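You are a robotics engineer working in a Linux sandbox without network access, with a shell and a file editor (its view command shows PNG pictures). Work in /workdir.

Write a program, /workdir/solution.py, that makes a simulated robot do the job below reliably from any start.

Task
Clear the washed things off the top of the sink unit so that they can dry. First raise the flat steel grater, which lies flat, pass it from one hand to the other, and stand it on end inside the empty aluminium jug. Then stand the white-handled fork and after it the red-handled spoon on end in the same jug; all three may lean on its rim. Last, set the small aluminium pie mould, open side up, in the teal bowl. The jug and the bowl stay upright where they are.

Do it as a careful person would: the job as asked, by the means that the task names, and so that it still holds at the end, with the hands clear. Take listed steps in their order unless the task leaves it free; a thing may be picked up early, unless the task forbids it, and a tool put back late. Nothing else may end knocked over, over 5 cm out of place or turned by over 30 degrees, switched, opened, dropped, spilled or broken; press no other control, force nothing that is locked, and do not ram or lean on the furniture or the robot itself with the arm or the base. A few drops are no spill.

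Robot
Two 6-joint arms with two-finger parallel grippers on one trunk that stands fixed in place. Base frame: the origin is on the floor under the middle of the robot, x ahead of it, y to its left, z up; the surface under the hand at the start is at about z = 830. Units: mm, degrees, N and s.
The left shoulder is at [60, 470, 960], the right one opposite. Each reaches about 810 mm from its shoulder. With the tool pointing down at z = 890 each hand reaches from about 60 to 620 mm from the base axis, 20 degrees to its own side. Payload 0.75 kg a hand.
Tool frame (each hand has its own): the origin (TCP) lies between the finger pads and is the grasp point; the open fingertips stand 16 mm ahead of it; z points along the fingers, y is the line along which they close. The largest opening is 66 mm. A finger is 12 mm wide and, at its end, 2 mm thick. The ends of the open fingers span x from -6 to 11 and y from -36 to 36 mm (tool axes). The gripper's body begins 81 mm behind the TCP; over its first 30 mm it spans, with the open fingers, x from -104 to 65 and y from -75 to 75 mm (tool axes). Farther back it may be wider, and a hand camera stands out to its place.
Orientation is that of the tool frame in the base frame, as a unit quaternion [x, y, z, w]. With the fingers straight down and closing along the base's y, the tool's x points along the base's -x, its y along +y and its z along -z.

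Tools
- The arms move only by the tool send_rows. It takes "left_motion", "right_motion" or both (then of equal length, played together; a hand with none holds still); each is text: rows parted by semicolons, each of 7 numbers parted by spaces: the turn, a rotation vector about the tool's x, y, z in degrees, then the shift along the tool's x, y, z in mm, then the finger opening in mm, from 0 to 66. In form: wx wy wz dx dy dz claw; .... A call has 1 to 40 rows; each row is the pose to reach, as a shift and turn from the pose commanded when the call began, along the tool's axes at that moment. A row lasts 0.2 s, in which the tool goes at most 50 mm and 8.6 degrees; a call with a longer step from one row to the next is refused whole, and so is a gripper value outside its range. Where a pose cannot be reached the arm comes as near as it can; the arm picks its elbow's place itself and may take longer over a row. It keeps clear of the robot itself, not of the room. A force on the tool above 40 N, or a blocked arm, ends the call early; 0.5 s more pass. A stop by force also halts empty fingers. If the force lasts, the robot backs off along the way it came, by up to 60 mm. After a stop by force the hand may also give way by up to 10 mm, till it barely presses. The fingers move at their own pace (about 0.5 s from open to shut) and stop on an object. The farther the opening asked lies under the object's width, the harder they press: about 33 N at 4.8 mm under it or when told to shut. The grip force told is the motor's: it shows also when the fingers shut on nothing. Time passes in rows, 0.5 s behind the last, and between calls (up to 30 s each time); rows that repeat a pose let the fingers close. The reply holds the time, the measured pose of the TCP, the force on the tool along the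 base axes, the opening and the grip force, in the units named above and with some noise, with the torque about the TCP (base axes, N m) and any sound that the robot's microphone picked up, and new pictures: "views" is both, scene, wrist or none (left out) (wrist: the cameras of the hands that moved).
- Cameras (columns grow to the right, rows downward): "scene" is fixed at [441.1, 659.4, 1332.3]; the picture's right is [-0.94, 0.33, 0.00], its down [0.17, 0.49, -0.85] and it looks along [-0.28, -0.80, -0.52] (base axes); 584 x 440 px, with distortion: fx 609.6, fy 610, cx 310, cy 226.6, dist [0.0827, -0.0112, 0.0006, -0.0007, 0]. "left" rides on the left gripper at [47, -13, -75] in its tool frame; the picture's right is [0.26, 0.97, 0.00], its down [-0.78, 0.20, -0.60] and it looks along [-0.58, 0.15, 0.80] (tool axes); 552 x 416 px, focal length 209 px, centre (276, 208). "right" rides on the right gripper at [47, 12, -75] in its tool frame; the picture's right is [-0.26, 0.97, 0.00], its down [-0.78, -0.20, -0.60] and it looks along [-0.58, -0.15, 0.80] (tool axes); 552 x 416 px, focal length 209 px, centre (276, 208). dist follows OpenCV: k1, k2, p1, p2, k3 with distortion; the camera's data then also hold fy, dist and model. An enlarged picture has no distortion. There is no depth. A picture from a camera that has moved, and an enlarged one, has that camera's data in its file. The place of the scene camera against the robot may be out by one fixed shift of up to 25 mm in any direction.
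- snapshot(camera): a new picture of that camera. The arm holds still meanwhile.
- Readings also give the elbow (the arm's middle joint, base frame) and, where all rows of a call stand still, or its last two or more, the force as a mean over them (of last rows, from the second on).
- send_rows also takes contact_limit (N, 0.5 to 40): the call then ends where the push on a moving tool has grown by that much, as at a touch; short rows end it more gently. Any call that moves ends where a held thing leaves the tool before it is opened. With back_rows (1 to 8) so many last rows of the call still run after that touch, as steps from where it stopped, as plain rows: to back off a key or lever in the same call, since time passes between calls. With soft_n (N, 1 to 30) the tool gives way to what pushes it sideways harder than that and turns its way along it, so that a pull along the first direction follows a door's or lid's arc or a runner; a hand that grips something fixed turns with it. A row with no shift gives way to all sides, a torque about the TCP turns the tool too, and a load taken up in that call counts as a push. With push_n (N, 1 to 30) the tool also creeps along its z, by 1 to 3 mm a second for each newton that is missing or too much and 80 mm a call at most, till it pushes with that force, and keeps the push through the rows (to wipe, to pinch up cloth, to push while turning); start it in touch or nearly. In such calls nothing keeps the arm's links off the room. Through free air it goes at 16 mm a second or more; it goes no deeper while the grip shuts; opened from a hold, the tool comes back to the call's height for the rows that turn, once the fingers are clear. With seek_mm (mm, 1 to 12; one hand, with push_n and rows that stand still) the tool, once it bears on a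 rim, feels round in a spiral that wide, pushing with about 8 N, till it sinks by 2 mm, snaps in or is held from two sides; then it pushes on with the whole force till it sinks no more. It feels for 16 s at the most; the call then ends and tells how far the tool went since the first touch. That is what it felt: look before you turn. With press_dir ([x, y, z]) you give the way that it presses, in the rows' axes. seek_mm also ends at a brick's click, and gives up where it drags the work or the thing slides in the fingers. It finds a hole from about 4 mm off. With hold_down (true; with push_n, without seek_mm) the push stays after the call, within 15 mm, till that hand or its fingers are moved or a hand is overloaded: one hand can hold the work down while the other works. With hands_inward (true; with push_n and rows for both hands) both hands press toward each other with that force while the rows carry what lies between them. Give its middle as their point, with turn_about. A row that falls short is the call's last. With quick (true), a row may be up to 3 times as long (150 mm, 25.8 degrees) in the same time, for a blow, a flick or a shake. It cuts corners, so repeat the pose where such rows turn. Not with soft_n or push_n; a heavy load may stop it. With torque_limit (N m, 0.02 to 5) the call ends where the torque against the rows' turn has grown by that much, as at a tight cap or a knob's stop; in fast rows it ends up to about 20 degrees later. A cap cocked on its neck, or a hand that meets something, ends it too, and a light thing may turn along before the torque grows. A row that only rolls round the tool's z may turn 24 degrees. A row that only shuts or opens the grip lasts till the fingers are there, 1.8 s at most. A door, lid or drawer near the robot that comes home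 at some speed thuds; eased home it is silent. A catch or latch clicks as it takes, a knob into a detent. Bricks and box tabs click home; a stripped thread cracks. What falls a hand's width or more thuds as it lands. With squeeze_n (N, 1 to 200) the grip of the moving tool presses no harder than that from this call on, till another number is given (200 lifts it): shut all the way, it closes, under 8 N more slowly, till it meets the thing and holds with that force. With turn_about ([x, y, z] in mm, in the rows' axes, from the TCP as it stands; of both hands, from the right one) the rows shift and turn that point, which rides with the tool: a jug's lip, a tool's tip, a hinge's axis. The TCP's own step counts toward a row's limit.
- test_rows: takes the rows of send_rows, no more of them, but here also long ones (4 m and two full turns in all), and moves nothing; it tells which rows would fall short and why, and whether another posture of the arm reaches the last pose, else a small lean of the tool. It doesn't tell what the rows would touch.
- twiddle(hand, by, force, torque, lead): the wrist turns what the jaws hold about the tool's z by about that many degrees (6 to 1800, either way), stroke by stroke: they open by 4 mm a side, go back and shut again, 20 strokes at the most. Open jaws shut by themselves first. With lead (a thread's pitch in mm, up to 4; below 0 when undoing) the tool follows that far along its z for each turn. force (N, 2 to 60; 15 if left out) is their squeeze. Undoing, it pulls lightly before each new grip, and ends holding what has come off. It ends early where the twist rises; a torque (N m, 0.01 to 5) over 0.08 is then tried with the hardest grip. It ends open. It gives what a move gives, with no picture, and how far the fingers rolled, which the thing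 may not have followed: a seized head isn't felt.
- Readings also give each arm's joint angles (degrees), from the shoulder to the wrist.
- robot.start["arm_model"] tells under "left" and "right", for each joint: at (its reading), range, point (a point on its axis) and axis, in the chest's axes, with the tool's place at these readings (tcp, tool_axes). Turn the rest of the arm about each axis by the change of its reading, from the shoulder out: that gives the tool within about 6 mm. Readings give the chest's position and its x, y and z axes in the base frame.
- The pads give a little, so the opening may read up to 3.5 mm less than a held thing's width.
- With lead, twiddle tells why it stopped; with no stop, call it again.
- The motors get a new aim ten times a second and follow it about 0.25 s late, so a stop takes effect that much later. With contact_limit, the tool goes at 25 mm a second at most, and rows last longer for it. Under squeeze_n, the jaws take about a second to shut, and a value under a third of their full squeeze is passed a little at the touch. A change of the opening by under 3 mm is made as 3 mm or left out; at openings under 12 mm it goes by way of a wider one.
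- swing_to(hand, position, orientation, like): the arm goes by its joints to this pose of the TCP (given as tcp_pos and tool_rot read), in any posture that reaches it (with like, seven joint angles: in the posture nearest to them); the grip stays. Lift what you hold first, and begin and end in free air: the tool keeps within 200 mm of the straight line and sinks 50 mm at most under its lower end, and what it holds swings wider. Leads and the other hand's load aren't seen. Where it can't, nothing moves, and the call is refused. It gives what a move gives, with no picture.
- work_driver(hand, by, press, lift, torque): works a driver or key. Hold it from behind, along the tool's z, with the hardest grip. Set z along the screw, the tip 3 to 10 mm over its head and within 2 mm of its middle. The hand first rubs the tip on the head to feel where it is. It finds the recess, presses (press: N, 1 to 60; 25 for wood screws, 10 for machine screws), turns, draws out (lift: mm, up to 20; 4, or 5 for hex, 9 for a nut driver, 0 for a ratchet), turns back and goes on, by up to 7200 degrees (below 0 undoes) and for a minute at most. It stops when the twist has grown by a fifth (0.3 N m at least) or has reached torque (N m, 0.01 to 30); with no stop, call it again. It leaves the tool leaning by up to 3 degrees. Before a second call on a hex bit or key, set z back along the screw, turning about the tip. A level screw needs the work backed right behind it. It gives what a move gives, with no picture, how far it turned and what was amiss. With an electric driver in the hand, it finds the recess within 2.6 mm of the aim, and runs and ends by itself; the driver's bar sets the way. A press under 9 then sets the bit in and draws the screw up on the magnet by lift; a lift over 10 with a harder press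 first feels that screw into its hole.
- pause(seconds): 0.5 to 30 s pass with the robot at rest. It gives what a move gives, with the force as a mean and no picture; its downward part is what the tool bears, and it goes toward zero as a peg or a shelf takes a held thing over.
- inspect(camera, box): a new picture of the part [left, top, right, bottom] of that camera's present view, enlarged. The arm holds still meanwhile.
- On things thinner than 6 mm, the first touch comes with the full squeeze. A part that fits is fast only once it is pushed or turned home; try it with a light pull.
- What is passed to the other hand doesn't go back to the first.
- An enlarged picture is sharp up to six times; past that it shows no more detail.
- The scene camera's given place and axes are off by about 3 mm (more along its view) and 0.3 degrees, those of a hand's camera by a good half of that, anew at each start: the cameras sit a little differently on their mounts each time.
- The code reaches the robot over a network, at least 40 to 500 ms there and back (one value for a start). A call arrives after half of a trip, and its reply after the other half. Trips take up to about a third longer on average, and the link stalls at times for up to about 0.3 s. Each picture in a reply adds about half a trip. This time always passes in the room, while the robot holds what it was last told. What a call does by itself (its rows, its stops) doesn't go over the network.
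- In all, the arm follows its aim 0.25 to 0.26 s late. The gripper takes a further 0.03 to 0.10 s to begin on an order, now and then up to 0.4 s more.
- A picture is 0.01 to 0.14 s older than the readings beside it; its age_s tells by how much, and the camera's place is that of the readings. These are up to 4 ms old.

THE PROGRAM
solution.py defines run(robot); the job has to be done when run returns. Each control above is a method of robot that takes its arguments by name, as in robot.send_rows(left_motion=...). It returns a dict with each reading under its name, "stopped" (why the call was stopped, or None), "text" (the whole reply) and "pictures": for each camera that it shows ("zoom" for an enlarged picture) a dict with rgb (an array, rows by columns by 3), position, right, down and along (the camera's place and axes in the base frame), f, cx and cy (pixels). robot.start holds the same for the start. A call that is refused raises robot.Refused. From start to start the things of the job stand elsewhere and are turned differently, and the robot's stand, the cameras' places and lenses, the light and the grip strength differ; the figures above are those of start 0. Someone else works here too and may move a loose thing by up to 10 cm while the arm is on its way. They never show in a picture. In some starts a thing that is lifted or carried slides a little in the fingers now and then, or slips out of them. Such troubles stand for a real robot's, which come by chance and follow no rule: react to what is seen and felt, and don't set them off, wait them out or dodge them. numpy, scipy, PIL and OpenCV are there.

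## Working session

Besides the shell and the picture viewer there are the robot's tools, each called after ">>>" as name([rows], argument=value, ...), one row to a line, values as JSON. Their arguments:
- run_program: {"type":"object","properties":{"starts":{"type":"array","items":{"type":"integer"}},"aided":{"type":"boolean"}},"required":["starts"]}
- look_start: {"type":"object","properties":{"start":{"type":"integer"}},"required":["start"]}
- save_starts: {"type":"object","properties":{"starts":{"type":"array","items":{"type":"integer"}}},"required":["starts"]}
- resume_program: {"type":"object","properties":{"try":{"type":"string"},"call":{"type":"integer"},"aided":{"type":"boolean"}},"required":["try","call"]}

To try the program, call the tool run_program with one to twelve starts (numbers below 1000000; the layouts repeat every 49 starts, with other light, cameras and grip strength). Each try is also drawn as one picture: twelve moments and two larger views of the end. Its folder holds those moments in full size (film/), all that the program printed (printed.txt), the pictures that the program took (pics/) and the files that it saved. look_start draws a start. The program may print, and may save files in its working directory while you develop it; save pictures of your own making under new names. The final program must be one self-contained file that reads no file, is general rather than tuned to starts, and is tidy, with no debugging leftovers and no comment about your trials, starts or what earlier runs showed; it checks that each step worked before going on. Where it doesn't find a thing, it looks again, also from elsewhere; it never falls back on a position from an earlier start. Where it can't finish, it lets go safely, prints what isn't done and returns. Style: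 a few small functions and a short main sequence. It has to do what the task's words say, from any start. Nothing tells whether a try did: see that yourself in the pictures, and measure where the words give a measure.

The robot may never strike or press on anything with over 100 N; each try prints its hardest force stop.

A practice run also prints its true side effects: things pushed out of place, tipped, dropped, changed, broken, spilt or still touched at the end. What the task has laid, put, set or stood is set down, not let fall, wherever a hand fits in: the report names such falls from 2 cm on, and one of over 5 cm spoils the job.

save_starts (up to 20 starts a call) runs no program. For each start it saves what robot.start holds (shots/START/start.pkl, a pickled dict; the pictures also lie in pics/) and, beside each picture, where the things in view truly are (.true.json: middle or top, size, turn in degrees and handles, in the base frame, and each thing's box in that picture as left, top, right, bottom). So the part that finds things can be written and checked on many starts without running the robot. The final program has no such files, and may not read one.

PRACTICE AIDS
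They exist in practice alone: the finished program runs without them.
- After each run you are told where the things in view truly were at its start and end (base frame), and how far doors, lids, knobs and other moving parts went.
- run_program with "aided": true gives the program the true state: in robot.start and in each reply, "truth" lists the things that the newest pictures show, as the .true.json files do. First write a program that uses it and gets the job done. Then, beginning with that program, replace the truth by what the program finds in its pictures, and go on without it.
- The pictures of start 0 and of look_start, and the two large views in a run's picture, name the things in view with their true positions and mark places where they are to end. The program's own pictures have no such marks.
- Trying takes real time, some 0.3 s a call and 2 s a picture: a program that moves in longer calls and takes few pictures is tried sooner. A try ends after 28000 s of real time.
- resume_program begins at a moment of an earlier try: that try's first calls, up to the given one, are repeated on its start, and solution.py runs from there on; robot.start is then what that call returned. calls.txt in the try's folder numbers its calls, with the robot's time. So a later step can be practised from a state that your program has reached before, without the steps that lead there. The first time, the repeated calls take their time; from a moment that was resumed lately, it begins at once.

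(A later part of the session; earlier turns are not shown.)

```bash
cd /workdir; ls; cat src/p1_kin.py; cat src/p3_arm.py
```

```text
dev
mont.py
pics
runs
shots
solution.py
src
start0
tools_list.py
v
"""Stands the grater, the fork and the spoon in the jug and sets the pie mould in the bowl.

The hand cameras first survey the top. As the things' shapes are known, the same pictures tell
how far each joint's reading is off, so all later poses are true ones. Units: mm and degrees.
"""
import itertools

import cv2
import numpy as np
from scipy.optimize import least_squares
from scipy.spatial.transform import Rotation

# ---------------------------------------------------------------- geometry and kinematics

X, Y, Z = np.eye(3)
TOP = 830.0                                   # height of the sink unit's top
SIDE = {'left': 1, 'right': -1}
UPPER_ARM, FOREARM, HAND, KINK = 305.9, 300.0, 199.8, 11.3
JOINT_LOW = np.array([-20, -70, 22, -160, 14, -168])    # joint ranges, less a safe margin
JOINT_HIGH = np.array([110, 64, 160, 160, 119, 168])
DOWN = np.diag([-1.0, 1, -1, 1])              # the tool pointing down, closing along y


class Trouble(Exception):
    """A step could not be done as planned."""


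def shift(x=0.0, y=0.0, z=0.0):
    return np.array([[1, 0, 0, x], [0, 1, 0, y], [0, 0, 1, z], [0, 0, 0, 1.0]])


def turn(axis, degrees):
    """A turn about axis 0, 1 or 2 (x, y or z)."""
    c, s = np.cos(np.radians(degrees)), np.sin(np.radians(degrees))
    i, j = (axis + 1) % 3, (axis + 2) % 3
    T = np.eye(4)
    T[i, i], T[i, j], T[j, i], T[j, j] = c, -s, s, c
    return T


def pose_of(twist):
    """The pose given by a rotation vector and a shift."""
    T = shift(*twist[3:])
    T[:3, :3] = Rotation.from_rotvec(twist[:3], degrees=True).as_matrix()
    return T


def twist_of(T):
    return np.r_[Rotation.from_matrix(T[:3, :3]).as_rotvec(degrees=True), T[:3, 3]]


def apply(T, points):
    return np.asarray(points) @ T[:3, :3].T + T[:3, 3]


inv, norm = np.linalg.inv, np.linalg.norm


def forearm_pose(hand, q):
    """The frame at the wrist's centre whose x runs along the forearm."""
    s = SIDE[hand]
    return (shift(60, 470 * s, 960) @ turn(2, -s * q[0]) @ turn(1, q[1] + KINK) @ shift(z=UPPER_ARM)
            @ turn(1, q[2] - 90 - KINK) @ shift(x=FOREARM))


def tool_pose(hand, q):
    s = SIDE[hand]
    return (forearm_pose(hand, q) @ turn(0, -s * q[3]) @ turn(1, q[4]) @ turn(0, -s * q[5])
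            @ turn(1, 90) @ shift(z=HAND))


def joints_for(hand, T):
    """The joint angles that put the tool at T, or None where that is out of easy reach."""
    s = SIDE[hand]
    v = T[:3, 3] - HAND * T[:3, 2] - [60, 470 * s, 960]
    d = norm(v)
    if not 100 < d < UPPER_ARM + FOREARM - 1:
        return None
    heading, rise = np.degrees([np.arctan2(v[1], v[0]), np.arcsin(v[2] / d)])
    lift, droop = np.degrees(np.arccos([(UPPER_ARM**2 + d * d - FOREARM**2) / (2 * UPPER_ARM * d),
                                        (FOREARM**2 + d * d - UPPER_ARM**2) / (2 * FOREARM * d)]))
    shoulder = 90 - rise - lift - KINK
    M = turn(1, rise - droop) @ turn(2, -heading) @ T @ turn(1, -90)
    roll, pitch, spin = np.degrees([np.arctan2(M[1, 0], -M[2, 0]), np.arccos(np.clip(M[0, 0], -1, 1)),
                                    np.arctan2(M[0, 1], M[0, 2])])
    return np.array([-s * heading, shoulder, droop - rise + 90 - shoulder, -s * roll, pitch, -s * spin])


def joint_margin(q):
    """How many degrees the joints stay inside their ranges."""
    return -99.0 if q is None else min((q - JOINT_LOW).min(), (JOINT_HIGH - q).min())


# ---------------------------------------------------------------- one arm

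STICK = np.array([0.13, 0.70, 0.33, 0.2, 0.2, 0.2])     # degrees by which friction holds a joint back
OPEN = 66


class Arm:
    """Moves one arm in true joint angles and makes up for the friction in its joints."""

    def __init__(self, robot, name):
        self.robot, self.name = robot, name
        self.errors = np.zeros(12)      # of the six joint readings and of the camera's mount
        self.lag = np.zeros(6)          # by how much the motors' aim leads the joints
        self.opening = OPEN
        self.load = None                # points of what the hand holds, in tool axes
        self.read(robot.start)

    def read(self, reply):
        self.readings = np.delete(reply[self.name + '_joint angles'], 2)
        self.gap = reply[self.name + '_finger_gap']

    @property
    def q(self):
        return self.readings + self.errors[:6]

    @property
    def pose(self):
        return tool_pose(self.name, self.q)

    def follow(self, path, **options):
        """Runs through a list of joint angles; raises Trouble where the robot stops the move."""
        for first in range(0, len(path), 40):
            last, rows = self.q, []
            origin = inv(tool_pose(self.name, self.readings + self.lag))
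            for q in path[first:first + 40]:
                self.lag = np.where(abs(q - last) > 0.04, STICK * np.sign(q - last), self.lag)
                twist = twist_of(origin @ tool_pose(self.name, q - self.errors[:6] + self.lag))
                rows.append(' '.join(f'{v:.2f}' for v in (*twist, self.opening)))
                last = q
            reply = self.robot.send_rows(**{self.name + '_motion': ';'.join(rows)}, **options)
            self.read(reply)
            if reply['stopped']:
                raise Trouble(f'the {self.name} arm was stopped: {reply["stopped"]}')

    def sweep(self, joints_at, pace):
        """Eases along the way joints_at(0 to 1); pace 1 is the fastest."""
        poses = [tool_pose(self.name, joints_at(t)) for t in np.linspace(0, 1, 13)]
        steps = np.array([twist_of(inv(a) @ b) for a, b in zip(poses, poses[1:])])
        rows = 12 * max(norm(steps[:, :3], axis=1).max() / 5.6, norm(steps[:, 3:], axis=1).max() / 32)
        t = np.linspace(0, 1, int(1.25 * rows / pace) + 3)
        way = np.cumsum(np.minimum(1, 5 * np.minimum(t, 1 - t)))[1:]
        self.follow([joints_at(t) for t in way / way[-1]])

    def swing(self, goal, pace=1.0):
        """Turns all joints evenly to the goal angles."""
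        start = self.q
        self.sweep(lambda t: start + t * (goal - start), pace)

    def slide(self, goal, pace=0.4):
        """Moves the tool in a straight line to the goal pose."""
        start = self.pose
        twist = twist_of(inv(start) @ goal)
        if any(joint_margin(joints_for(self.name, start @ pose_of(t * twist))) < -7 for t in np.linspace(0.2, 1, 9)):
            raise Trouble(f'the {self.name} arm cannot move straight there')
        self.sweep(lambda t: joints_for(self.name, start @ pose_of(t * twist)), pace)

    def settle(self, goal, within=1.2):
        """Corrects what the soft joints have left between the tool and the goal pose."""
        for _ in range(3):
            if norm(self.pose[:3, 3] - goal[:3, 3]) < within:
                return
            self.follow([(self.q + joints_for(self.name, goal)) / 2] + [joints_for(self.name, goal)] * 2)

    def grip(self, opening, squeeze=200):
        """Sets the fingers and returns the gap at which they have stopped."""
        self.opening = opening
        self.follow([self.q] * 5, squeeze_n=squeeze)
        return self.gap
```

```bash
cd /workdir; cat dev/e4.py dev/rec.py dev/exp.sh dev/mock.py dev/layouts.py; ls dev runs shots | head -100
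```

```text
PARK = np.array([20., -25, 105, 0, 100, 20])
SURVEY = {'left': [(81, 20, 64, -44, 100, -123), (63, 19, 58, -25, 99, -65), (66, 31, 31, 5, 96, 65), (46, 26, 48, 40, 84, 112), (58, 30, 36, -4, 81, 149)],
          'right': [(83, -2, 106, -52, 73, -123), (50, 12, 67, -40, 108, -71), (53, 22, 55, 24, 95, 112), (33, -6, 109, 45, 39, 127), (26, -19, 107, 25, 61, 115)]}
def run(robot):
    arms = {h: Arm(robot, h) for h in SIDE}
    for a in arms.values(): a.slide(shift(*np.minimum(a.pose[:2, 3], [300, 450]), 1070) @ DOWN); a.swing(PARK)
    for h, a in arms.items():
        for q in SURVEY[h]:
            q = np.array(q, float); a.swing(q); T = tool_pose(h, q); e = a.pose[:3, 3] - T[:3, 3]; n = _LOG.n
            a.settle(T); note(h, e, _LOG.n - n, a.pose[:3, 3] - T[:3, 3], a.q - q)
            robot.snapshot(camera=h)
        a.swing(PARK)


import pickle as _pickle, signal as _signal, time as _time
class _Rec:
    def __init__(s, robot):
        s._r = robot; s.start = robot.start; s.Refused = robot.Refused; s.f = open('log.pkl', 'wb'); s.n = 0
        _pickle.dump(('start', {}, dict(robot.start)), s.f)
    def __getattr__(s, k):
        def call(**a):
            r = getattr(s._r, k)(**a); s.n += 1; _LOG.n = s.n
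            _pickle.dump((k, a, dict(r)), s.f); s.f.flush(); return r
        return call
class _LOG:
    f = None; n = 0
def note(*a):
    if _LOG.f is None: _LOG.f = open('log.txt', 'w', buffering=1)
    print('[%d %.0fs]' % (_LOG.n, _time.process_time()), *[np.round(v, 1).tolist() if isinstance(v, (np.ndarray, np.floating, float)) else v for v in a], file=_LOG.f)
_run = run
def run(robot):
    def _late(*a):
        raise SystemExit('watchdog')
    _signal.signal(_signal.SIGALRM, _late)
    _signal.alarm(WATCHDOG)
    return _run(_Rec(robot))
#!/bin/bash
cd /workdir; (cat src/p1_kin.py src/p3_arm.py $1; sed "s/WATCHDOG/${2:-600}/" dev/rec.py) > solution.py
import sys,pickle,numpy as np,runpy,os
sys.path.insert(0,'/workdir/dev')
from kin import *
class Mock:
    class Refused(Exception): pass
    def __init__(s,n=0):
        s.start=pickle.load(open(f'/workdir/shots/{n}/start.pkl','rb')); s.start['truth']=[t for c in ('scene','left','right') for t in __import__('json').load(open(f'/workdir/shots/{n}/pics/000_{c}.true.json'))['things']]; s.r=dict(s.start); s.n=0
        s.C={h:pose(Rot.from_quat(s.r[h+'_tool_rot']).as_matrix(),s.r[h+'_tcp_pos']) for h in SIDE}
    def send_rows(s,**k):
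        s.n+=1
        for h in SIDE:
            if not k.get(h+'_motion'): continue
            C=s.C[h]; prev=C; q=np.array(s.r[h+'_joint angles'])[[0,1,3,4,5,6]]
            rows=k[h+'_motion'].split(';'); assert len(rows)<=40
            for row in rows:
                v=np.array(row.split(),float); T=C@pose(Rot.from_rotvec(v[:3],degrees=True).as_matrix(),v[3:6])
                assert np.linalg.norm(T[:3,3]-prev[:3,3])<=50 and np.degrees(Rot.from_matrix(prev[:3,:3].T@T[:3,:3]).magnitude())<=8.6 and 0<=v[6]<=66
                prev=T; qs=ik(h,T,q)
                if not qs: print('MOCK unreachable',h,T[:3,3])
                else:
                    if np.abs(qs[0]-q).max()>30: print('MOCK jump',h,q.round(),qs[0].round())
                    q=qs[0]
            s.C[h]=T; s.r[h+'_tcp_pos']=T[:3,3].round(1).tolist(); s.r[h+'_tool_rot']=Rot.from_matrix(T[:3,:3]).as_quat().tolist()
            s.r[h+'_joint angles']=np.insert(q,2,0).round(1).tolist(); s.r[h+'_finger_gap']=v[6]
        return dict(s.r)
    def snapshot(s,camera): return {'pictures':s.r['pictures'],'stopped':None}
    def inspect(s,camera,box): return {'pictures':{'zoom':s.r['pictures'][camera]},'stopped':None}
    def pause(s,seconds): return dict(s.r)
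if __name__=='__main__':
    os.makedirs('/tmp/mock',exist_ok=True); os.chdir('/tmp/mock'); m=Mock(int(sys.argv[1]) if len(sys.argv)>1 else 0)
    runpy.run_path('/workdir/solution.py')['run'](m); print('mock calls',m.n)
import json,numpy as np
def layout(s):
    th={}
    for c in ['scene','left','right']:
        for t in json.load(open(f'/workdir/shots/{s}/pics/000_{c}.true.json'))['things']: th.setdefault(t['name'],t)
    return from_truth(th)
def from_truth(th):
    L={}
    for k,n in dict(grater='flat grater',fork='fork',spoon='spoon',mould='pie mould',bowl='bowl',jug='aluminium jug').items():
        if n in th: L[k]=np.array([*th[n]['centre'][:2],th[n]['yaw']],float)
    if 'grater' in L: L['grater'][2]+=90
    if 'jug' in L: a=np.radians(L['jug'][2]); L['jug'][:2]-=18*np.array([np.cos(a),np.sin(a)])
    return L
dev:
base.py
design.py
e1.py
e2.py
e3.py
e4.py
exp.sh
fitm.py
fric.py
kin.py
layouts.py
meas.py
mk.sh
mock.py
rec.py
sfm.py
truecam.py
watchdog.py

runs:
002_start1
004_start0
005_start0
006_start0
006_start2
006_start6
007_start0
007_start2
007_start6
008_start2

shots:
0
1
10
11
12
13
14
15
16
17
18
19
2
20
21
22
23
24
25
26
27
28
29
3
30
31
32
33
34
35
36
37
38
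4
5
6
7
8
9
```

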